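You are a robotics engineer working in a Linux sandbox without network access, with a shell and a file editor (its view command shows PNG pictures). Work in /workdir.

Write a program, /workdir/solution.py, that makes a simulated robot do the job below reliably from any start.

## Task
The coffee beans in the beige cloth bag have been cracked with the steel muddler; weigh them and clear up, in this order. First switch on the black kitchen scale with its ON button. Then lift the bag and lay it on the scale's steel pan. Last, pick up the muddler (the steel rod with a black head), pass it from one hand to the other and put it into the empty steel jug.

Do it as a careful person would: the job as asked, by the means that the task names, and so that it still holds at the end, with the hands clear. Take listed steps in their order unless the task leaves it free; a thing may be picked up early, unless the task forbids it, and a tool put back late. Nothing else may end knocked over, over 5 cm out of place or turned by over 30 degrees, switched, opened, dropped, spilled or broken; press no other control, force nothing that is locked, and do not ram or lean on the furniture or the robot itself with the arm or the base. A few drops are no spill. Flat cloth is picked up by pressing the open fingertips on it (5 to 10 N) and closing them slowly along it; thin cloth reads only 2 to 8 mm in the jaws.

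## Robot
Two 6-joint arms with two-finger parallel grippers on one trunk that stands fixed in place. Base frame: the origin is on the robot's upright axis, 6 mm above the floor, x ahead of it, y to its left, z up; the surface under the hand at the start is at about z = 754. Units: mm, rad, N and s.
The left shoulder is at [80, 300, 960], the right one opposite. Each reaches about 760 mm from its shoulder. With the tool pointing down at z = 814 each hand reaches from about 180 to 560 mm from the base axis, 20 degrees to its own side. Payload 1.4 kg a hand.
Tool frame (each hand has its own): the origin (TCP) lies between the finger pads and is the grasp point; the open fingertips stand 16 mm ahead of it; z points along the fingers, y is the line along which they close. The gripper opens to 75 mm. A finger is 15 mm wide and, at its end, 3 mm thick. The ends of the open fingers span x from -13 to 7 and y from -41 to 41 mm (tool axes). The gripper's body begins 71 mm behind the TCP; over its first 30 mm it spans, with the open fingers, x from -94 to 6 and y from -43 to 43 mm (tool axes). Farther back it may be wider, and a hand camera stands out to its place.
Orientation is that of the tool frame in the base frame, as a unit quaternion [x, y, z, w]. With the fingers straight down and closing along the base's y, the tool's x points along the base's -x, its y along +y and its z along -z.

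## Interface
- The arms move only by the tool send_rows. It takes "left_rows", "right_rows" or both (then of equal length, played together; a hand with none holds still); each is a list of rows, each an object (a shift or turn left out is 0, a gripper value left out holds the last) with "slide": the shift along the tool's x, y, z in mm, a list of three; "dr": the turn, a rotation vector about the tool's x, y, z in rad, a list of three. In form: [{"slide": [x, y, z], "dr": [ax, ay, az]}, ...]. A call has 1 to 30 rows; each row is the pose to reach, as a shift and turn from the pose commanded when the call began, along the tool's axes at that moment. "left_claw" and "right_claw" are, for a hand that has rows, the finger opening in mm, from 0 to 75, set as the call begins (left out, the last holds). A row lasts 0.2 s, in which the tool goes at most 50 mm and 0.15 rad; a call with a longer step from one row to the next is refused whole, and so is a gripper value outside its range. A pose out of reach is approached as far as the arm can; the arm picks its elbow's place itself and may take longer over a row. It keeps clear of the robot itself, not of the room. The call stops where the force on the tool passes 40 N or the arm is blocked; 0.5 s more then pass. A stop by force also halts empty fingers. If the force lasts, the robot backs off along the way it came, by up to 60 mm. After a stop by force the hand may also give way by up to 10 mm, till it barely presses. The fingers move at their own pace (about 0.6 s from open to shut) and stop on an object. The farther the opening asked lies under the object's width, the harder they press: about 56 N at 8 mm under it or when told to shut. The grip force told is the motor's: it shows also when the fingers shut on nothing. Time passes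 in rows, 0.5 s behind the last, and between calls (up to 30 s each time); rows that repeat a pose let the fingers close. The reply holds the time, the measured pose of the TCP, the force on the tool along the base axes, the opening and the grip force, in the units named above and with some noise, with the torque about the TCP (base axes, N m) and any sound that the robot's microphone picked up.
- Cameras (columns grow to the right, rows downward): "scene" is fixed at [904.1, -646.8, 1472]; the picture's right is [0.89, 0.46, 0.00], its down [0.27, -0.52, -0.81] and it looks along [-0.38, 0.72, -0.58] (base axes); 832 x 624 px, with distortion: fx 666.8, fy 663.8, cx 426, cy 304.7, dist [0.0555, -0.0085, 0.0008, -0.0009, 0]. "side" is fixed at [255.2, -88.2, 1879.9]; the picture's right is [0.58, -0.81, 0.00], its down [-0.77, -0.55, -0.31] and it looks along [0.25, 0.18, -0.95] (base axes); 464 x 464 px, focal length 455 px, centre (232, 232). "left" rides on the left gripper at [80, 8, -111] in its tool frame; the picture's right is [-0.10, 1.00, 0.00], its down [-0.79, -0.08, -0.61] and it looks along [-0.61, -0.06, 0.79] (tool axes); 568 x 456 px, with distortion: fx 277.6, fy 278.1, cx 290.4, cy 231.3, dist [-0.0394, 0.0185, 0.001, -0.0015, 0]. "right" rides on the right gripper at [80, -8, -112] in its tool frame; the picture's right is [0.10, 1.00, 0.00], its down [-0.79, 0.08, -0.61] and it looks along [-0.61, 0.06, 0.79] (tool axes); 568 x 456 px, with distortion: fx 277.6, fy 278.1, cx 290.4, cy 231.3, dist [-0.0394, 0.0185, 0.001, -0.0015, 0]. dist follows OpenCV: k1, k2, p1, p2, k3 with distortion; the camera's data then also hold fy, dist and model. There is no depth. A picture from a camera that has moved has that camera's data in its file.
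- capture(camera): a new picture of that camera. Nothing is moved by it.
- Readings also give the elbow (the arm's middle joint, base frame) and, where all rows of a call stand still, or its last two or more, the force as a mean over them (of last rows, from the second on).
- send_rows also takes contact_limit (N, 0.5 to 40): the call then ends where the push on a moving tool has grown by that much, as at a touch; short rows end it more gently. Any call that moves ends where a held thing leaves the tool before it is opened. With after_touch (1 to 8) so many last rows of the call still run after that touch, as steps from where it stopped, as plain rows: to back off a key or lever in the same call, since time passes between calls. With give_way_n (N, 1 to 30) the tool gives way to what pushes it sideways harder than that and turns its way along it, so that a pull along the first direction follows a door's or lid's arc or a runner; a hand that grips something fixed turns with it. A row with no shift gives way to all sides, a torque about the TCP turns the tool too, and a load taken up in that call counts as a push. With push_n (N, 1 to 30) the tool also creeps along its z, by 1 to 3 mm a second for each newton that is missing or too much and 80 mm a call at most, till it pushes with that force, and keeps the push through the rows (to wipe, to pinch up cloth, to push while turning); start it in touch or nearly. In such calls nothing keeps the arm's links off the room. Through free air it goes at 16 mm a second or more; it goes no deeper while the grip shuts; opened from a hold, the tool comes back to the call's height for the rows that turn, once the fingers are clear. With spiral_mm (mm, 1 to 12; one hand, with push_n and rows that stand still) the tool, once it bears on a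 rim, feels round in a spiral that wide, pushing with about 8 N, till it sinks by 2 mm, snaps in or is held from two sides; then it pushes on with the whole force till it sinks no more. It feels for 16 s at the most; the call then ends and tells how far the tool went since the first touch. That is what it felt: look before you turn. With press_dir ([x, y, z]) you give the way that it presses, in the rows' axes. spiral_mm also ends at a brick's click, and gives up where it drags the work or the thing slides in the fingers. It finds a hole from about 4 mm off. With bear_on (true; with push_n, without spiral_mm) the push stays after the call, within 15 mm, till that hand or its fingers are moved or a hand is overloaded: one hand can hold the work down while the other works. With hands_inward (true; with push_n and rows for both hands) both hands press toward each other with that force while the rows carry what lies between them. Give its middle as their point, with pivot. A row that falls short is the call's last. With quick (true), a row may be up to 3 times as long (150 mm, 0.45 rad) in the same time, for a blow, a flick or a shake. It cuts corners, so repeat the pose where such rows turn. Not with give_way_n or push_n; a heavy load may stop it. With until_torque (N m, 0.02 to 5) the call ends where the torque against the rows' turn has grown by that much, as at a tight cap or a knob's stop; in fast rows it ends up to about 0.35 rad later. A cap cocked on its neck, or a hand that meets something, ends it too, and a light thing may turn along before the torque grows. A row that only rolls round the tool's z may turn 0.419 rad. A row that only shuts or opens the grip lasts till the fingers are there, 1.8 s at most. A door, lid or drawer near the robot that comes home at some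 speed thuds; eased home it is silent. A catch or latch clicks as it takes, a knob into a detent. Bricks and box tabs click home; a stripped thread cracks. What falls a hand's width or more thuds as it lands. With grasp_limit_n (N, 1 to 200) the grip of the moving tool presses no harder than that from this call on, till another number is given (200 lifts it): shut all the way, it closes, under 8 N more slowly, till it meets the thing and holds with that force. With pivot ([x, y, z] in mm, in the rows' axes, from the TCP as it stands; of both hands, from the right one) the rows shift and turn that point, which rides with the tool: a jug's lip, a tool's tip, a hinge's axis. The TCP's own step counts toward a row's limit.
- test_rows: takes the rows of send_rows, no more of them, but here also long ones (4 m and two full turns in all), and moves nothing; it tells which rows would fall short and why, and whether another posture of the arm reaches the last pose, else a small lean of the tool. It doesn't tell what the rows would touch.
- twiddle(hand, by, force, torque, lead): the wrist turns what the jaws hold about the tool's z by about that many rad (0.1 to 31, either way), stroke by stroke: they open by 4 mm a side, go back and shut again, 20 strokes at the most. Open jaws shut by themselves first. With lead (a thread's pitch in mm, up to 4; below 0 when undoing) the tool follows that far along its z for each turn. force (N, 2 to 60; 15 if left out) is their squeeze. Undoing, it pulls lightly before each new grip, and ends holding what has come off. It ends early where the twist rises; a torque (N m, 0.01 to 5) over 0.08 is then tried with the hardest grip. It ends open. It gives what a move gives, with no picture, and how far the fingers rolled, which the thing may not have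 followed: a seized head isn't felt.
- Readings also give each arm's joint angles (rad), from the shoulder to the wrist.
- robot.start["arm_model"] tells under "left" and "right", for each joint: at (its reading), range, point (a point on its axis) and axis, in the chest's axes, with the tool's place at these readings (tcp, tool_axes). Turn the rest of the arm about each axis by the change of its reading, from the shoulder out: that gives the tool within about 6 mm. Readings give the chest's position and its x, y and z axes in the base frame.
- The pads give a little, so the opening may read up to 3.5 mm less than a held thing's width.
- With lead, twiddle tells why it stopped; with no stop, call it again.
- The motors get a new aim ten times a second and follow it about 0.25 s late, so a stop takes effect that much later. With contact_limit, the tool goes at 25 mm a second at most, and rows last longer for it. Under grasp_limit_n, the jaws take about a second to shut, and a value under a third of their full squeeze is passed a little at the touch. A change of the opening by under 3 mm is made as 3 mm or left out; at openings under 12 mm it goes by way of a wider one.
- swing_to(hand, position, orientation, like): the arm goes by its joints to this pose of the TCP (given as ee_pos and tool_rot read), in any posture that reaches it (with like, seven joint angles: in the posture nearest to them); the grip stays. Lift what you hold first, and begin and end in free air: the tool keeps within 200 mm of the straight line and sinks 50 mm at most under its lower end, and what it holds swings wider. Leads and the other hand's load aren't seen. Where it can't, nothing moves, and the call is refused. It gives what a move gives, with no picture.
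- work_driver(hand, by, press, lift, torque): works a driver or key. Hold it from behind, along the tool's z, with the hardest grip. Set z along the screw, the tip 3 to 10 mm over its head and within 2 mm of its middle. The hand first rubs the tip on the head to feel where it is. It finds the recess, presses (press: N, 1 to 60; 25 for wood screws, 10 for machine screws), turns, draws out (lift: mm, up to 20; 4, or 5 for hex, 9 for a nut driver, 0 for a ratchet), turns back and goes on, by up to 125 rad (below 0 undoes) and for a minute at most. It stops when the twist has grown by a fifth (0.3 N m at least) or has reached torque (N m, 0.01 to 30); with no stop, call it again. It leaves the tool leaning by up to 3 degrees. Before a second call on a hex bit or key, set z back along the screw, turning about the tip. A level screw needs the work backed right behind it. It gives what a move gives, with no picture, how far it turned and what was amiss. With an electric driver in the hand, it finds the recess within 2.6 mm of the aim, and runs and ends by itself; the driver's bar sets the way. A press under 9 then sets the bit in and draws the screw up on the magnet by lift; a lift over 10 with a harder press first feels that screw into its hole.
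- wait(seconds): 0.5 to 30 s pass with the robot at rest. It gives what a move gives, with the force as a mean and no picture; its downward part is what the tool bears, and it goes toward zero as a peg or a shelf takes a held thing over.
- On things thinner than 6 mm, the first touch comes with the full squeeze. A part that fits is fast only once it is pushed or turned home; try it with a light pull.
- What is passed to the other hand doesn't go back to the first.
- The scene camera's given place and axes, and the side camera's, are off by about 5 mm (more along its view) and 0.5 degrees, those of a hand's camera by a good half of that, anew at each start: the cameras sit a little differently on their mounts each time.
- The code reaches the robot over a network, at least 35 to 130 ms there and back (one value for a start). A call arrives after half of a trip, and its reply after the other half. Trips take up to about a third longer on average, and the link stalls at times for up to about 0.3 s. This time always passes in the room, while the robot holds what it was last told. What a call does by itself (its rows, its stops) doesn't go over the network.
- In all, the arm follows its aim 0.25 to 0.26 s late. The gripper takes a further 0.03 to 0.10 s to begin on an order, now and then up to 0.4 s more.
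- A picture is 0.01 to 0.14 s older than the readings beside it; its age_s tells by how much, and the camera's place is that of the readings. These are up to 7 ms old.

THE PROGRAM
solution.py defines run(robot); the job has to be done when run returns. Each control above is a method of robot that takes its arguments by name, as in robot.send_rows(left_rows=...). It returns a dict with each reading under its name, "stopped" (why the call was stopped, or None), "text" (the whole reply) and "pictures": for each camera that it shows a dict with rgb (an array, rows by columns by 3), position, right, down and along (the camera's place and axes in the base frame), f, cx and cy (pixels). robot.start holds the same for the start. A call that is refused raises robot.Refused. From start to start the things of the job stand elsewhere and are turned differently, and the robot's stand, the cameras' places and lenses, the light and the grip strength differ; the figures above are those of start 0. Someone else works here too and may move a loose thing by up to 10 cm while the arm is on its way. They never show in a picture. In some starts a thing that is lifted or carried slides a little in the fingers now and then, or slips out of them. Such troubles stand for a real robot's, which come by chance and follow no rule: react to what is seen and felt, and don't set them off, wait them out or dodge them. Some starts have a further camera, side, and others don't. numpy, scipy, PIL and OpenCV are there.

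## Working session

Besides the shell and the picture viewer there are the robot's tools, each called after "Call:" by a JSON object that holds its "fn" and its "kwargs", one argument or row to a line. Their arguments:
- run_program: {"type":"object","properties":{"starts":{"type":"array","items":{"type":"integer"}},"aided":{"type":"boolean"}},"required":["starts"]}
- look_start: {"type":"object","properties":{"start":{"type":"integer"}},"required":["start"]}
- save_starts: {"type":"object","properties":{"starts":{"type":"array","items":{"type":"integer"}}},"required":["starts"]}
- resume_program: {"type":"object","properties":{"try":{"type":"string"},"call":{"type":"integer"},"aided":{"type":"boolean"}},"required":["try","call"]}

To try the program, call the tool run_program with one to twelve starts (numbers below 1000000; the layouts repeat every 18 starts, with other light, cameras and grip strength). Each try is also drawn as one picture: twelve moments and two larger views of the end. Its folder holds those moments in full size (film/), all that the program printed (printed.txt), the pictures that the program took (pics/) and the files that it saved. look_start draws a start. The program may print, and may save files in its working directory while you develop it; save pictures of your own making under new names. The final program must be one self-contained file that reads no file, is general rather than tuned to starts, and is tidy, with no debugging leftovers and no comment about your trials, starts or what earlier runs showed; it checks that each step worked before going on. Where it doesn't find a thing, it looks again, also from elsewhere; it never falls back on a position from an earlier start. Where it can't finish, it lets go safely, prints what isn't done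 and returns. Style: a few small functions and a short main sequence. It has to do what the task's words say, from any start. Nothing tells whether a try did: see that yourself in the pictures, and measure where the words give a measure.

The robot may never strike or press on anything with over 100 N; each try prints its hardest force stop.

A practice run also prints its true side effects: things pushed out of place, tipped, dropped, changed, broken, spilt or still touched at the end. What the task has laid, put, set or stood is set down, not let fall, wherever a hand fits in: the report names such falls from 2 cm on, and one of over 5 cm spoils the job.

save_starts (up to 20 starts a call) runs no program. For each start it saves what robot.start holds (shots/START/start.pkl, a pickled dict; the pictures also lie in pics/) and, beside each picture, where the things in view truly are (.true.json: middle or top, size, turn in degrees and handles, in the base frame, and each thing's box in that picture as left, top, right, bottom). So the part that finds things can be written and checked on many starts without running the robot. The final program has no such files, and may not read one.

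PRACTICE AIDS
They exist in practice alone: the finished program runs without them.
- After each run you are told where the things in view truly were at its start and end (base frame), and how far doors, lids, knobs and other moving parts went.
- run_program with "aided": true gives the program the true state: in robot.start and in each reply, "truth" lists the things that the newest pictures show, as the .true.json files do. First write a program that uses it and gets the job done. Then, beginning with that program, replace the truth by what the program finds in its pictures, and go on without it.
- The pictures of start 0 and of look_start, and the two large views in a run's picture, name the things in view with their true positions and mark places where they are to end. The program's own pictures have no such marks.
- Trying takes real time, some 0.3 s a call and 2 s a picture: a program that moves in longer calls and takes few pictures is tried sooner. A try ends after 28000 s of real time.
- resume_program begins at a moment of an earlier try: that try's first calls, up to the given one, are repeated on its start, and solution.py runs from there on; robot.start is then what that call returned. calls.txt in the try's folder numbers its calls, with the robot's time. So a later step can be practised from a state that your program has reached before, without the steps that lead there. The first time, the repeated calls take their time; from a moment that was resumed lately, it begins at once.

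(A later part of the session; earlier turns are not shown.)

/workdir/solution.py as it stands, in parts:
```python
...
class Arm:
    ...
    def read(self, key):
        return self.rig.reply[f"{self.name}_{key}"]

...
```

View /workdir/out/z.png

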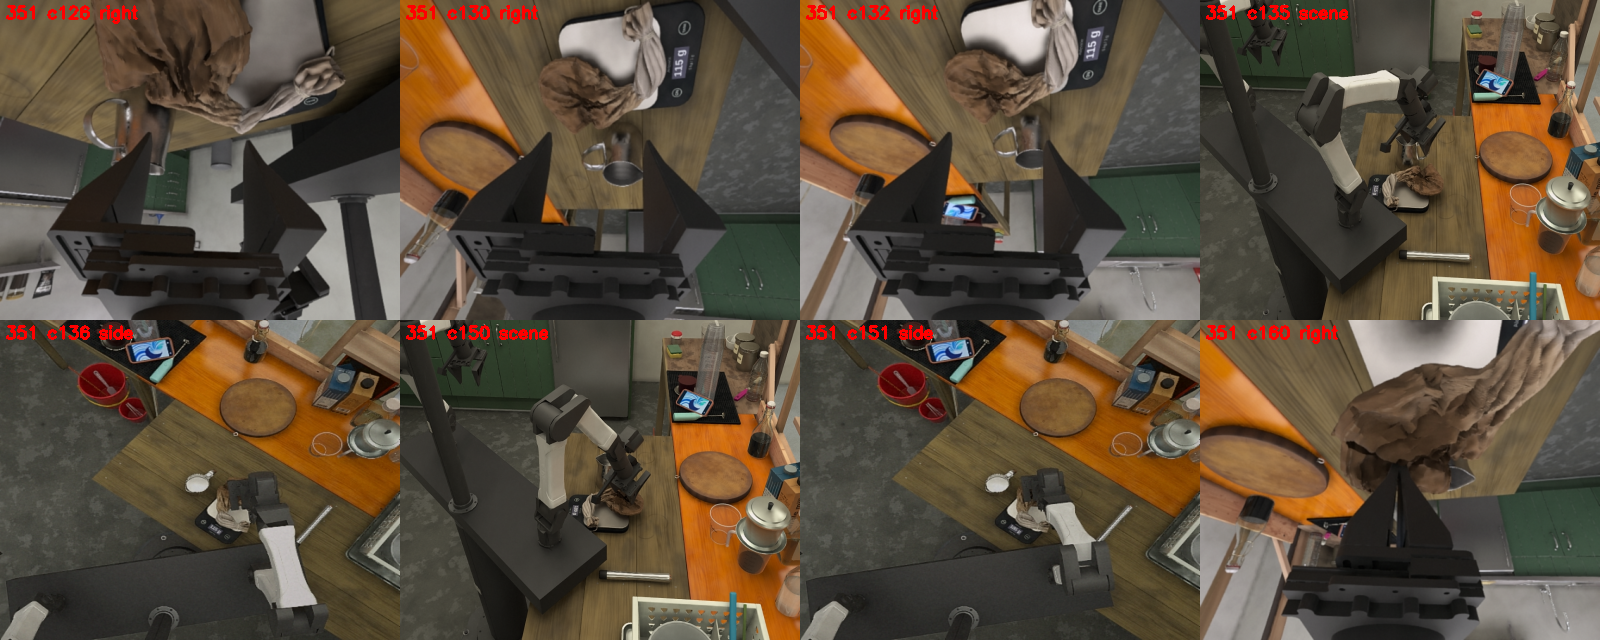

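Call:
{"fn": "run_program", "kwargs": {
  "starts": [360,361,362,363,364,365,367,370,372,373,374,377]
}}

```text
start 360: the program ran to its end; ended at 326 s after 180 calls; force stops 0; side effects: none; picture: runs/040_start360/film.png
truly, at the start (base frame, mm): power button middle [351.0, 51.0, 771.0], slid to -0.0 (shut 0.0, open 1.0); cloth bag middle [816.0, 273.0, 785.0]; scale pan top [460.0, 6.0, 778.0], turned -88.0 degrees; steel muddler middle [563.0, -230.0, 767.0], turned -88.0 degrees; steel milk jug middle [484.0, 242.0, 809.0], turned -28.0 degrees; tare button middle [354.0, -45.0, 771.0], slid to -0.0 (shut 0.0, open 1.0); kitchen scale middle [430.0, 5.0, 766.0], turned -88.0 degrees; grey plastic tub middle [676.0, -499.0, 815.0], turned -88.0 degrees; drawstring middle [740.0, 339.0, 762.0]; dish rack middle [719.0, -562.0, 827.0], turned -88.0 degrees; long steel spoon middle [781.0, -482.0, 822.0], turned -88.0 degrees; blue-handled spoon middle [800.0, -444.0, 842.0], turned 92.0 degrees; steel drain tray middle [721.0, -576.0, 762.0], turned -88.0 degrees; tall glass middle [346.0, -738.0, 829.0], turned -88.0 degrees
truly, at the end (base frame, mm): power button middle [351.0, 51.0, 771.0], slid to -0.0 (shut 0.0, open 1.0); cloth bag middle [455.0, -16.0, 795.0]; scale pan top [460.0, 6.0, 778.0], turned -88.0 degrees; steel muddler middle [444.0, 263.0, 862.0], turned -87.0 degrees; steel milk jug middle [484.0, 242.0, 809.0], turned -28.0 degrees; tall glass middle [346.0, -738.0, 829.0], turned -88.0 degrees; tare button middle [354.0, -45.0, 771.0], slid to -0.0 (shut 0.0, open 1.0); drawstring middle [387.0, 41.0, 781.0]
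truly, parts that move: power button slides from 0 (shut) to 1 (open) mm: -0 at the start, -0 to 1.2 on the way, -0 at the end; tare button slides from 0 (shut) to 1 (open) mm: -0 at the start, -0 to -0 on the way, -0 at the end; wire clasp turns from 0 (shut) to 100 (open) degrees: -0 at the start, -0 to -0 on the way, -0 at the end; swing stopper turns from 0 (shut) to 110 (open) degrees: 0 at the start, 0 to 0 on the way, 0 at the end; frother button slides from 0 (shut) to 1 (open) mm: -0 at the start, -0 to -0 on the way, -0 at the end
Done.

start 361: the program ran to its end; ended at 360 s after 191 calls; force stops 0; side effects: none; picture: runs/040_start361/film.png
truly, at the start (base frame, mm): power button middle [274.0, -172.0, 767.0], slid to -0.0 (shut 0.0, open 1.0); cloth bag middle [740.0, 47.0, 781.0]; scale pan top [383.0, -217.0, 775.0], turned -88.0 degrees; steel muddler middle [484.0, -454.0, 763.0], turned -88.0 degrees; steel milk jug middle [360.0, 173.0, 806.0], turned -161.0 degrees; kitchen scale middle [353.0, -218.0, 763.0], turned -88.0 degrees; tare button middle [276.0, -268.0, 767.0], slid to -0.0 (shut 0.0, open 1.0); milk frother middle [694.0, 358.0, 773.0], turned -66.0 degrees; drawstring middle [665.0, 113.0, 758.0]; clear plastic cup middle [756.0, -278.0, 800.0], turned -68.0 degrees; phone middle [726.0, 443.0, 788.0], turned -38.0 degrees; brown pot lid middle [697.0, 590.0, 817.0], turned -48.0 degrees; small brown pot middle [700.0, 600.0, 790.0], turned -88.0 degrees; sealed cup sleeve middle [777.0, 507.0, 933.0], turned -88.0 degrees; steel saucer middle [700.0, 586.0, 764.0], turned -88.0 degrees; coffee drip filter middle [836.0, -369.0, 916.0], turned -88.0 degrees
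truly, at the end (base frame, mm): power button middle [274.0, -172.0, 767.0], slid to -0.0 (shut 0.0, open 1.0); cloth bag middle [381.0, -245.0, 795.0]; scale pan top [383.0, -217.0, 775.0], turned -88.0 degrees; steel muddler middle [358.0, 186.0, 860.0], turned -108.0 degrees; steel milk jug middle [360.0, 173.0, 806.0], turned -161.0 degrees; tare button middle [276.0, -268.0, 767.0], slid to -0.0 (shut 0.0, open 1.0); drawstring middle [310.0, -180.0, 779.0]; kitchen scale middle [353.0, -218.0, 763.0], turned -88.0 degrees
truly, parts that move: power button slides from 0 (shut) to 1 (open) mm: -0 at the start, -0 to 1.2 on the way, -0 at the end; tare button slides from 0 (shut) to 1 (open) mm: -0 at the start, -0 to -0 on the way, -0 at the end; swing stopper turns from 0 (shut) to 110 (open) degrees: 0 at the start, 0 to 0 on the way, 0 at the end; wire clasp turns from 0 (shut) to 100 (open) degrees: -0 at the start, -0 to -0 on the way, -0 at the end; whisk turns from 0 (shut) to 360 (open) degrees: 0.1 at the start, 0.1 to 0.1 on the way, 0.1 at the end; frother button slides from 0 (shut) to 1 (open) mm: -0 at the start, -0 to -0 on the way, -0 at the end
Done.

start 362: the program ran to its end; ended at 345 s after 189 calls; force stops 0; side effects: none; picture: runs/040_start362/film.png
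truly, at the start (base frame, mm): power button middle [227.0, -178.0, 770.0], slid to -0.0 (shut 0.0, open 1.0); cloth bag middle [695.0, -394.0, 784.0]; scale pan top [263.0, -291.0, 777.0], turned -138.0 degrees; steel muddler middle [147.0, -521.0, 766.0], turned -138.0 degrees; steel milk jug middle [474.0, -133.0, 808.0], turned 8.0 degrees; kitchen scale middle [243.0, -268.0, 765.0], turned -138.0 degrees; drawstring middle [697.0, -294.0, 761.0]; clear plastic cup middle [456.0, -615.0, 803.0], turned -118.0 degrees; round wooden board middle [669.0, -443.0, 766.0], turned -138.0 degrees; filter plate middle [439.0, -735.0, 875.0], turned -138.0 degrees; coffee drip filter middle [439.0, -735.0, 919.0], turned -138.0 degrees; measuring jug middle [431.0, -717.0, 812.0], turned 112.0 degrees; filter lid middle [439.0, -735.0, 975.0], turned -138.0 degrees
truly, at the end (base frame, mm): power button middle [227.0, -178.0, 770.0], slid to -0.0 (shut 0.0, open 1.0); cloth bag middle [263.0, -316.0, 795.0]; scale pan top [263.0, -291.0, 777.0], turned -138.0 degrees; steel muddler middle [446.0, -117.0, 862.0], turned -118.0 degrees; steel milk jug middle [474.0, -133.0, 808.0], turned 8.0 degrees; kitchen scale middle [243.0, -268.0, 765.0], turned -138.0 degrees; drawstring middle [266.0, -238.0, 787.0]; clear plastic cup middle [456.0, -615.0, 803.0], turned -118.0 degrees; filter lid middle [439.0, -735.0, 975.0], turned -138.0 degrees; coffee drip filter middle [439.0, -735.0, 919.0], turned -138.0 degrees; filter plate middle [439.0, -735.0, 875.0], turned -138.0 degrees; measuring jug middle [431.0, -717.0, 812.0], turned 112.0 degrees
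truly, parts that move: power button slides from 0 (shut) to 1 (open) mm: -0 at the start, -0 to 1.2 on the way, -0 at the end; tare button slides from 0 (shut) to 1 (open) mm: -0 at the start, -0 to -0 on the way, -0 at the end; wire clasp turns from 0 (shut) to 100 (open) degrees: -0 at the start, -0 to -0 on the way, -0 at the end; swing stopper turns from 0 (shut) to 110 (open) degrees: 0 at the start, 0 to 0 on the way, 0 at the end; whisk turns from 0 (shut) to 360 (open) degrees: 0.1 at the start, 0.1 to 0.1 on the way, 0.1 at the end
Done.

start 363: the program ran to its end; ended at 325 s after 179 calls; force stops 0; side effects: none; picture: runs/040_start363/film.png
truly, at the start (base frame, mm): power button middle [281.0, 32.0, 777.0], slid to -0.0 (shut 0.0, open 1.0); cloth bag middle [741.0, 264.0, 791.0]; scale pan top [391.0, -10.0, 785.0], turned -87.0 degrees; steel muddler middle [499.0, -245.0, 773.0], turned -87.0 degrees; steel milk jug middle [393.0, 161.0, 816.0], turned 139.0 degrees; tare button middle [286.0, -64.0, 777.0], slid to -0.0 (shut 0.0, open 1.0); drawstring middle [663.0, 328.0, 768.0]; kitchen scale middle [361.0, -12.0, 773.0], turned -87.0 degrees; grey plastic tub middle [617.0, -511.0, 821.0], turned -87.0 degrees; long steel spoon middle [722.0, -491.0, 829.0], turned -87.0 degrees; blue-handled spoon middle [740.0, -453.0, 848.0], turned 93.0 degrees; dish rack middle [662.0, -573.0, 833.0], turned -87.0 degrees; milk frother middle [685.0, 573.0, 783.0], turned -64.0 degrees; round wooden board middle [762.0, 213.0, 773.0], turned -87.0 degrees; steel drain tray middle [664.0, -587.0, 769.0], turned -87.0 degrees; frother button middle [701.0, 575.0, 796.0], slid to -0.0 (shut 0.0, open 1.0)
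truly, at the end (base frame, mm): power button middle [281.0, 32.0, 777.0], slid to -0.0 (shut 0.0, open 1.0); cloth bag middle [394.0, -15.0, 803.0]; scale pan top [391.0, -10.0, 785.0], turned -87.0 degrees; steel muddler middle [387.0, 156.0, 869.0], turned -108.0 degrees; steel milk jug middle [393.0, 161.0, 816.0], turned 139.0 degrees; tall glass middle [292.0, -757.0, 836.0], turned -87.0 degrees; tare button middle [286.0, -64.0, 777.0], slid to -0.0 (shut 0.0, open 1.0); grey plastic tub middle [617.0, -511.0, 821.0], turned -87.0 degrees; drawstring middle [331.0, 20.0, 793.0]
truly, parts that move: power button slides from 0 (shut) to 1 (open) mm: -0 at the start, -0 to 1.2 on the way, -0 at the end; tare button slides from 0 (shut) to 1 (open) mm: -0 at the start, -0 to -0 on the way, -0 at the end; frother button slides from 0 (shut) to 1 (open) mm: -0 at the start, -0 to -0 on the way, -0 at the end; wire clasp turns from 0 (shut) to 100 (open) degrees: -0 at the start, -0 to -0 on the way, -0 at the end; swing stopper turns from 0 (shut) to 110 (open) degrees: 0 at the start, 0 to 0 on the way, 0 at the end
Done.

start 364: the program ran to its end; ended at 331 s after 192 calls; force stops 0; side effects: none; picture: runs/040_start364/film.png
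truly, at the start (base frame, mm): power button middle [320.0, 23.0, 779.0], slid to -0.0 (shut 0.0, open 1.0); cloth bag middle [812.0, 178.0, 793.0]; scale pan top [423.0, -36.0, 786.0], turned -96.0 degrees; steel muddler middle [491.0, -285.0, 775.0], turned -96.0 degrees; steel milk jug middle [363.0, 161.0, 817.0], turned -87.0 degrees; tare button middle [310.0, -72.0, 779.0], slid to -0.0 (shut 0.0, open 1.0); kitchen scale middle [393.0, -33.0, 774.0], turned -96.0 degrees; grey plastic tub middle [564.0, -567.0, 823.0], turned -96.0 degrees; drawstring middle [746.0, 253.0, 770.0]; long steel spoon middle [671.0, -565.0, 830.0], turned -96.0 degrees; blue-handled spoon middle [695.0, -530.0, 850.0], turned 84.0 degrees; dish rack middle [598.0, -636.0, 835.0], turned -96.0 degrees; green plastic spoon middle [724.0, -530.0, 839.0], turned 84.0 degrees; steel drain tray middle [598.0, -650.0, 770.0], turned -96.0 degrees; clear plastic cup middle [784.0, -147.0, 812.0], turned -76.0 degrees
truly, at the end (base frame, mm): power button middle [320.0, 23.0, 779.0], slid to -0.0 (shut 0.0, open 1.0); cloth bag middle [418.0, -63.0, 803.0]; scale pan top [423.0, -36.0, 786.0], turned -96.0 degrees; steel muddler middle [342.0, 186.0, 872.0], turned -96.0 degrees; steel milk jug middle [363.0, 161.0, 817.0], turned -87.0 degrees; tall glass middle [204.0, -757.0, 837.0], turned -96.0 degrees; tare button middle [310.0, -72.0, 779.0], slid to -0.0 (shut 0.0, open 1.0); grey plastic tub middle [564.0, -567.0, 823.0], turned -96.0 degrees
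truly, parts that move: power button slides from 0 (shut) to 1 (open) mm: -0 at the start, -0 to 1.2 on the way, -0 at the end; tare button slides from 0 (shut) to 1 (open) mm: -0 at the start, -0 to -0 on the way, -0 at the end; wire clasp turns from 0 (shut) to 100 (open) degrees: -0 at the start, -0 to -0 on the way, -0 at the end; swing stopper turns from 0 (shut) to 110 (open) degrees: 0 at the start, 0 to 0 on the way, 0 at the end
Done.

start 365: the program ran to its end; ended at 342 s after 182 calls; force stops 0; side effects: none; picture: runs/040_start365/film.png
truly, at the start (base frame, mm): power button middle [306.0, 13.0, 772.0], slid to -0.0 (shut 0.0, open 1.0); cloth bag middle [795.0, 176.0, 786.0]; scale pan top [409.0, -44.0, 780.0], turned -95.0 degrees; steel muddler middle [482.0, -292.0, 768.0], turned -95.0 degrees; steel milk jug middle [421.0, 146.0, 811.0], turned 65.0 degrees; tare button middle [297.0, -82.0, 772.0], slid to -0.0 (shut 0.0, open 1.0); kitchen scale middle [380.0, -42.0, 768.0], turned -95.0 degrees; grey plastic tub middle [560.0, -572.0, 816.0], turned -95.0 degrees; drawstring middle [728.0, 251.0, 763.0]; long steel spoon middle [666.0, -569.0, 824.0], turned -95.0 degrees; blue-handled spoon middle [690.0, -534.0, 843.0], turned 85.0 degrees; dish rack middle [595.0, -641.0, 828.0], turned -95.0 degrees; clear plastic cup middle [772.0, -149.0, 805.0], turned -75.0 degrees; green plastic spoon middle [719.0, -533.0, 832.0], turned 85.0 degrees; steel drain tray middle [596.0, -655.0, 764.0], turned -95.0 degrees; milk frother middle [786.0, 490.0, 778.0], turned -73.0 degrees
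truly, at the end (base frame, mm): power button middle [306.0, 13.0, 772.0], slid to -0.0 (shut 0.0, open 1.0); cloth bag middle [402.0, -64.0, 796.0]; scale pan top [409.0, -44.0, 780.0], turned -95.0 degrees; steel muddler middle [395.0, 140.0, 865.0], turned -104.0 degrees; steel milk jug middle [421.0, 146.0, 811.0], turned 65.0 degrees; tare button middle [297.0, -82.0, 772.0], slid to -0.0 (shut 0.0, open 1.0); grey plastic tub middle [560.0, -572.0, 816.0], turned -95.0 degrees; tall glass middle [203.0, -768.0, 831.0], turned -95.0 degrees
truly, parts that move: power button slides from 0 (shut) to 1 (open) mm: -0 at the start, -0 to 1.2 on the way, -0 at the end; tare button slides from 0 (shut) to 1 (open) mm: -0 at the start, -0 to -0 on the way, -0 at the end; wire clasp turns from 0 (shut) to 100 (open) degrees: -0 at the start, -0 to -0 on the way, -0 at the end; swing stopper turns from 0 (shut) to 110 (open) degrees: 0 at the start, 0 to 0 on the way, 0 at the end
Done.

start 367: the program ran to its end; ended at 340 s after 195 calls; force stops 0; side effects: none; picture: runs/040_start367/film.png
truly, at the start (base frame, mm): power button middle [335.0, 29.0, 771.0], slid to -0.0 (shut 0.0, open 1.0); cloth bag middle [820.0, 204.0, 785.0]; scale pan top [440.0, -26.0, 778.0], turned -94.0 degrees; steel muddler middle [518.0, -272.0, 767.0], turned -94.0 degrees; steel milk jug middle [372.0, 179.0, 809.0], turned -20.0 degrees; tare button middle [329.0, -67.0, 771.0], slid to -0.0 (shut 0.0, open 1.0); kitchen scale middle [410.0, -24.0, 766.0], turned -94.0 degrees; grey plastic tub middle [603.0, -550.0, 815.0], turned -94.0 degrees; drawstring middle [751.0, 277.0, 762.0]; long steel spoon middle [709.0, -544.0, 822.0], turned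 -94.0 degrees; blue-handled spoon middle [732.0, -508.0, 842.0], turned 86.0 degrees; dish rack middle [640.0, -618.0, 827.0], turned -94.0 degrees; steel drain tray middle [641.0, -632.0, 762.0], turned -94.0 degrees; green plastic spoon middle [761.0, -507.0, 831.0], turned 86.0 degrees
truly, at the end (base frame, mm): power button middle [335.0, 29.0, 771.0], slid to -0.0 (shut 0.0, open 1.0); cloth bag middle [431.0, -47.0, 796.0]; scale pan top [440.0, -26.0, 778.0], turned -94.0 degrees; steel muddler middle [334.0, 192.0, 857.0], turned -106.0 degrees; steel milk jug middle [372.0, 179.0, 809.0], turned -20.0 degrees; tall glass middle [251.0, -755.0, 829.0], turned -94.0 degrees; tare button middle [329.0, -67.0, 771.0], slid to -0.0 (shut 0.0, open 1.0); grey plastic tub middle [603.0, -550.0, 815.0], turned -94.0 degrees; drawstring middle [360.0, 15.0, 781.0]
truly, parts that move: power button slides from 0 (shut) to 1 (open) mm: -0 at the start, -0 to 1.2 on the way, -0 at the end; tare button slides from 0 (shut) to 1 (open) mm: -0 at the start, -0 to -0 on the way, -0 at the end; wire clasp turns from 0 (shut) to 100 (open) degrees: -0 at the start, -0 to -0 on the way, -0 at the end; swing stopper turns from 0 (shut) to 110 (open) degrees: 0 at the start, 0 to 0 on the way, 0 at the end
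Done.

start 370: the program ran to its end; ended at 336 s after 177 calls; force stops 0; side effects: none; picture: runs/040_start370/film.png
truly, at the start (base frame, mm): power button middle [301.0, 114.0, 777.0], slid to -0.0 (shut 0.0, open 1.0); cloth bag middle [780.0, 304.0, 791.0]; scale pan top [407.0, 62.0, 784.0], turned -92.0 degrees; steel muddler middle [494.0, -181.0, 773.0], turned -92.0 degrees; steel milk jug middle [486.0, 213.0, 815.0], turned 6.0 degrees; grey plastic tub middle [587.0, -456.0, 821.0], turned -92.0 degrees; kitchen scale middle [377.0, 64.0, 772.0], turned -92.0 degrees; tare button middle [297.0, 18.0, 777.0], slid to -0.0 (shut 0.0, open 1.0); dish rack middle [625.0, -523.0, 833.0], turned -92.0 degrees; long steel spoon middle [693.0, -447.0, 828.0], turned -92.0 degrees; blue-handled spoon middle [714.0, -411.0, 848.0], turned 88.0 degrees; drawstring middle [709.0, 375.0, 768.0]; steel drain tray middle [627.0, -537.0, 768.0], turned -92.0 degrees; green plastic spoon middle [743.0, -408.0, 837.0], turned 88.0 degrees; long steel spoon middle [669.0, -600.0, 771.0], turned -127.0 degrees; round wooden board middle [797.0, 251.0, 773.0], turned -92.0 degrees
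truly, at the end (base frame, mm): power button middle [301.0, 114.0, 777.0], slid to -0.0 (shut 0.0, open 1.0); cloth bag middle [403.0, 42.0, 802.0]; scale pan top [407.0, 62.0, 784.0], turned -92.0 degrees; steel muddler middle [441.0, 208.0, 869.0], turned -94.0 degrees; steel milk jug middle [486.0, 213.0, 815.0], turned 7.0 degrees; tall glass middle [241.0, -672.0, 835.0], turned -92.0 degrees; drawstring middle [333.0, 101.0, 787.0]; grey plastic tub middle [587.0, -456.0, 821.0], turned -92.0 degrees; kitchen scale middle [377.0, 64.0, 772.0], turned -92.0 degrees; dish rack middle [625.0, -523.0, 833.0], turned -92.0 degrees; tare button middle [297.0, 18.0, 777.0], slid to -0.0 (shut 0.0, open 1.0)
truly, parts that move: power button slides from 0 (shut) to 1 (open) mm: -0 at the start, -0 to 1.2 on the way, -0 at the end; tare button slides from 0 (shut) to 1 (open) mm: -0 at the start, -0 to -0 on the way, -0 at the end; wire clasp turns from 0 (shut) to 100 (open) degrees: -0 at the start, -0 to -0 on the way, -0 at the end; swing stopper turns from 0 (shut) to 110 (open) degrees: 0 at the start, 0 to 0 on the way, 0 at the end; frother button slides from 0 (shut) to 1 (open) mm: -0 at the start, -0 to -0 on the way, -0 at the end
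Done.

start 372: the program ran to its end; ended at 315 s after 178 calls; force stops 0; side effects: none; picture: runs/040_start372/film.png
truly, at the start (base frame, mm): power button middle [316.0, 120.0, 767.0], slid to -0.0 (shut 0.0, open 1.0); cloth bag middle [794.0, 312.0, 781.0]; scale pan top [422.0, 69.0, 774.0], turned -92.0 degrees; steel muddler middle [510.0, -174.0, 763.0], turned -92.0 degrees; steel milk jug middle [453.0, 311.0, 805.0], turned 29.0 degrees; kitchen scale middle [392.0, 70.0, 762.0], turned -92.0 degrees; grey plastic tub middle [605.0, -449.0, 811.0], turned -92.0 degrees; tare button middle [313.0, 24.0, 767.0], slid to -0.0 (shut 0.0, open 1.0); dish rack middle [644.0, -515.0, 823.0], turned -92.0 degrees; long steel spoon middle [710.0, -439.0, 818.0], turned -92.0 degrees; drawstring middle [723.0, 383.0, 758.0]; steel drain tray middle [645.0, -529.0, 758.0], turned -92.0 degrees; long steel spoon middle [688.0, -592.0, 760.0], turned -127.0 degrees; round wooden board middle [811.0, 259.0, 763.0], turned -92.0 degrees
truly, at the end (base frame, mm): power button middle [316.0, 120.0, 767.0], slid to -0.0 (shut 0.0, open 1.0); cloth bag middle [420.0, 47.0, 791.0]; scale pan top [422.0, 69.0, 774.0], turned -92.0 degrees; steel muddler middle [416.0, 301.0, 858.0], turned -80.0 degrees; steel milk jug middle [453.0, 311.0, 805.0], turned 29.0 degrees; tall glass middle [260.0, -666.0, 825.0], turned -92.0 degrees; drawstring middle [352.0, 89.0, 781.0]; grey plastic tub middle [605.0, -449.0, 811.0], turned -92.0 degrees; kitchen scale middle [392.0, 70.0, 762.0], turned -92.0 degrees; tare button middle [313.0, 24.0, 767.0], slid to -0.0 (shut 0.0, open 1.0)
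truly, parts that move: power button slides from 0 (shut) to 1 (open) mm: -0 at the start, -0 to 1.2 on the way, -0 at the end; tare button slides from 0 (shut) to 1 (open) mm: -0 at the start, -0 to -0 on the way, -0 at the end; wire clasp turns from 0 (shut) to 100 (open) degrees: -0 at the start, -0 to -0 on the way, -0 at the end; swing stopper turns from 0 (shut) to 110 (open) degrees: 0 at the start, 0 to 0 on the way, 0 at the end; whisk turns from 0 (shut) to 360 (open) degrees: 0.1 at the start, 0.1 to 0.1 on the way, 0.1 at the end
Done.

start 373: the program ran to its end; ended at 338 s after 192 calls; force stops 0; side effects: none; picture: runs/040_start373/film.png
truly, at the start (base frame, mm): power button middle [343.0, 112.0, 786.0], slid to -0.0 (shut 0.0, open 1.0); cloth bag middle [790.0, 368.0, 800.0]; scale pan top [456.0, 76.0, 794.0], turned -84.0 degrees; steel muddler middle [576.0, -153.0, 782.0], turned -84.0 degrees; steel milk jug middle [457.0, 418.0, 825.0], turned -48.0 degrees; kitchen scale middle [426.0, 72.0, 782.0], turned -84.0 degrees; tare button middle [353.0, 16.0, 786.0], slid to -0.0 (shut 0.0, open 1.0); grey plastic tub middle [707.0, -412.0, 830.0], turned -84.0 degrees; drawstring middle [710.0, 428.0, 777.0]; tall glass middle [396.0, -675.0, 845.0], turned -84.0 degrees; dish rack middle [755.0, -472.0, 842.0], turned -84.0 degrees; long steel spoon middle [811.0, -388.0, 838.0], turned -84.0 degrees; steel drain tray middle [759.0, -486.0, 778.0], turned -84.0 degrees; blue-handled spoon middle [827.0, -349.0, 857.0], turned 96.0 degrees; round wooden board middle [815.0, 318.0, 782.0], turned -84.0 degrees
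truly, at the end (base frame, mm): power button middle [343.0, 112.0, 786.0], slid to -0.0 (shut 0.0, open 1.0); cloth bag middle [450.0, 55.0, 811.0]; scale pan top [456.0, 76.0, 794.0], turned -84.0 degrees; steel muddler middle [424.0, 434.0, 879.0], turned -53.0 degrees; steel milk jug middle [457.0, 418.0, 825.0], turned -48.0 degrees; tall glass middle [396.0, -675.0, 845.0], turned -84.0 degrees; drawstring middle [392.0, 95.0, 801.0]; kitchen scale middle [426.0, 72.0, 782.0], turned -84.0 degrees; tare button middle [353.0, 16.0, 786.0], slid to -0.0 (shut 0.0, open 1.0)
truly, parts that move: power button slides from 0 (shut) to 1 (open) mm: -0 at the start, -0 to 1.2 on the way, -0 at the end; tare button slides from 0 (shut) to 1 (open) mm: -0 at the start, -0 to -0 on the way, -0 at the end; wire clasp turns from 0 (shut) to 100 (open) degrees: -0 at the start, -0 to -0 on the way, -0 at the end; swing stopper turns from 0 (shut) to 110 (open) degrees: 0 at the start, 0 to 0 on the way, 0 at the end
Done.

start 374: the program ran to its end; ended at 344 s after 201 calls; force stops 0; side effects: none; picture: runs/040_start374/film.png
truly, at the start (base frame, mm): power button middle [337.0, 106.0, 777.0], slid to -0.0 (shut 0.0, open 1.0); cloth bag middle [782.0, 367.0, 791.0]; scale pan top [450.0, 72.0, 784.0], turned -83.0 degrees; steel muddler middle [573.0, -155.0, 773.0], turned -83.0 degrees; steel milk jug middle [385.0, 270.0, 815.0], turned -119.0 degrees; kitchen scale middle [420.0, 68.0, 772.0], turned -83.0 degrees; tare button middle [348.0, 11.0, 777.0], slid to -0.0 (shut 0.0, open 1.0); grey plastic tub middle [707.0, -413.0, 821.0], turned -83.0 degrees; drawstring middle [700.0, 426.0, 768.0]; dish rack middle [756.0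, -473.0, 833.0], turned -83.0 degrees; long steel spoon middle [810.0, -388.0, 828.0], turned -83.0 degrees; steel drain tray middle [759.0, -487.0, 768.0], turned -83.0 degrees; round wooden board middle [806.0, 317.0, 773.0], turned -83.0 degrees
truly, at the end (base frame, mm): power button middle [337.0, 106.0, 777.0], slid to -0.0 (shut 0.0, open 1.0); cloth bag middle [453.0, 73.0, 798.0]; scale pan top [450.0, 72.0, 784.0], turned -83.0 degrees; steel muddler middle [373.0, 285.0, 869.0], turned -87.0 degrees; steel milk jug middle [385.0, 270.0, 815.0], turned -119.0 degrees; tall glass middle [399.0, -680.0, 835.0], turned -83.0 degrees; drawstring middle [395.0, 128.0, 788.0]; kitchen scale middle [420.0, 68.0, 772.0], turned -83.0 degrees
truly, parts that move: power button slides from 0 (shut) to 1 (open) mm: -0 at the start, -0 to 1.2 on the way, -0 at the end; tare button slides from 0 (shut) to 1 (open) mm: -0 at the start, -0 to -0 on the way, -0 at the end; wire clasp turns from 0 (shut) to 100 (open) degrees: -0 at the start, -0 to -0 on the way, -0 at the end; swing stopper turns from 0 (shut) to 110 (open) degrees: 0 at the start, 0 to 0 on the way, 0 at the end; frother button slides from 0 (shut) to 1 (open) mm: -0 at the start, -0 to -0 on the way, -0 at the end
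Done.

start 377: the program ran to its end; ended at 355 s after 183 calls; force stops 0; side effects: none; picture: runs/040_start377/film.png
truly, at the start (base frame, mm): power button middle [372.0, 77.0, 784.0], slid to -0.0 (shut 0.0, open 1.0); cloth bag middle [815.0, 339.0, 798.0]; scale pan top [485.0, 42.0, 791.0], turned -83.0 degrees; steel muddler middle [608.0, -184.0, 780.0], turned -83.0 degrees; steel milk jug middle [515.0, 240.0, 822.0], turned -74.0 degrees; kitchen scale middle [455.0, 39.0, 779.0], turned -83.0 degrees; tare button middle [383.0, -18.0, 784.0], slid to -0.0 (shut 0.0, open 1.0); drawstring middle [734.0, 398.0, 775.0]; grey plastic tub middle [743.0, -442.0, 828.0], turned -83.0 degrees; dish rack middle [792.0, -501.0, 840.0], turned -83.0 degrees
truly, at the end (base frame, mm): power button middle [372.0, 77.0, 784.0], slid to -0.0 (shut 0.0, open 1.0); cloth bag middle [478.0, 20.0, 808.0]; scale pan top [485.0, 42.0, 791.0], turned -83.0 degrees; steel muddler middle [488.0, 256.0, 877.0], turned -84.0 degrees; steel milk jug middle [514.0, 240.0, 822.0], turned -74.0 degrees; tall glass middle [435.0, -709.0, 842.0], turned -83.0 degrees; drawstring middle [434.0, 69.0, 799.0]; tare button middle [383.0, -18.0, 784.0], slid to -0.0 (shut 0.0, open 1.0)
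truly, parts that move: power button slides from 0 (shut) to 1 (open) mm: -0 at the start, -0 to 1.2 on the way, -0 at the end; tare button slides from 0 (shut) to 1 (open) mm: -0 at the start, -0 to -0 on the way, -0 at the end; wire clasp turns from 0 (shut) to 100 (open) degrees: -0 at the start, -0 to -0 on the way, -0 at the end; swing stopper turns from 0 (shut) to 110 (open) degrees: 0 at the start, 0 to 0 on the way, 0 at the end; frother button slides from 0 (shut) to 1 (open) mm: -0 at the start, -0 to -0 on the way, -0 at the end
Done.
```

```bash
cd /workdir/dev; export OMP_NUM_THREADS=1; python3 m5.py '040_*' '039_*'; cmp ../solution.py ../out/final_v5.py && cmp ../solution.py ../runs/040_start377/solution.py && echo identical; grep -n 'open(\|note(\|record(\|truth\|pickle\|imwrite\|print(' ../solution.py; python3 - <<'E'
import ast,re
s=open('/workdir/solution.py').read(); t=ast.parse(s)
names=[n.name for n in ast.walk(t) if isinstance(n,(ast.FunctionDef,ast.ClassDef))]+[x.id for n in t.body if isinstance(n,ast.Assign) for g in n.targets for x in ast.walk(g) if isinstance(x,ast.Name)]
print('unused:',[n for n in names if len(re.findall(r'\b%s\b'%n,s))<2])
E
```

```text
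identical
1295:            print(f"{step.__name__}: {trouble}")
1309:    print("Not done: " + "; ".join(text for _, text in steps) if steps else "Done.")
unused: ['run']
```

View /workdir/out/z.png

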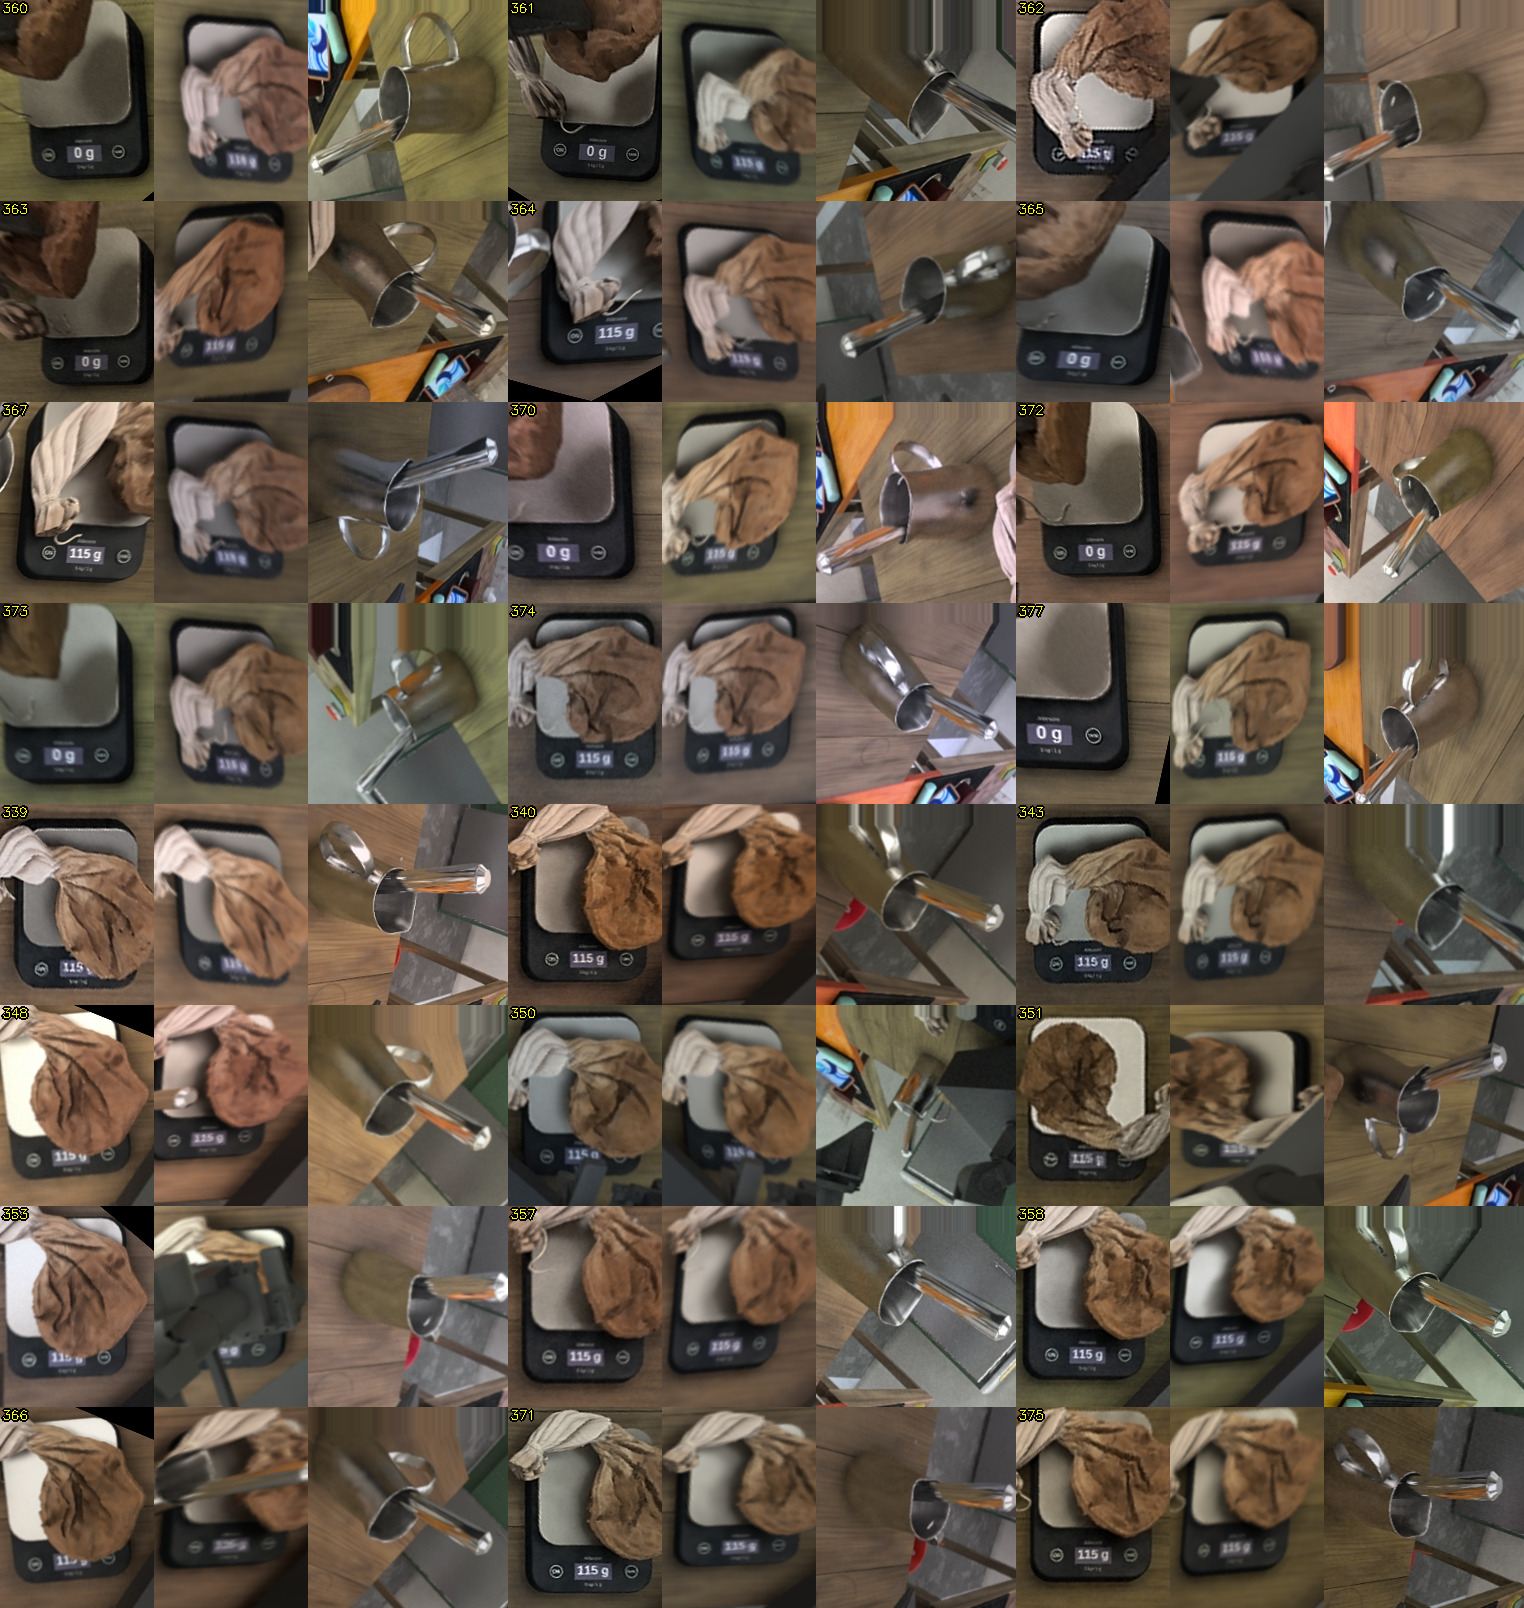

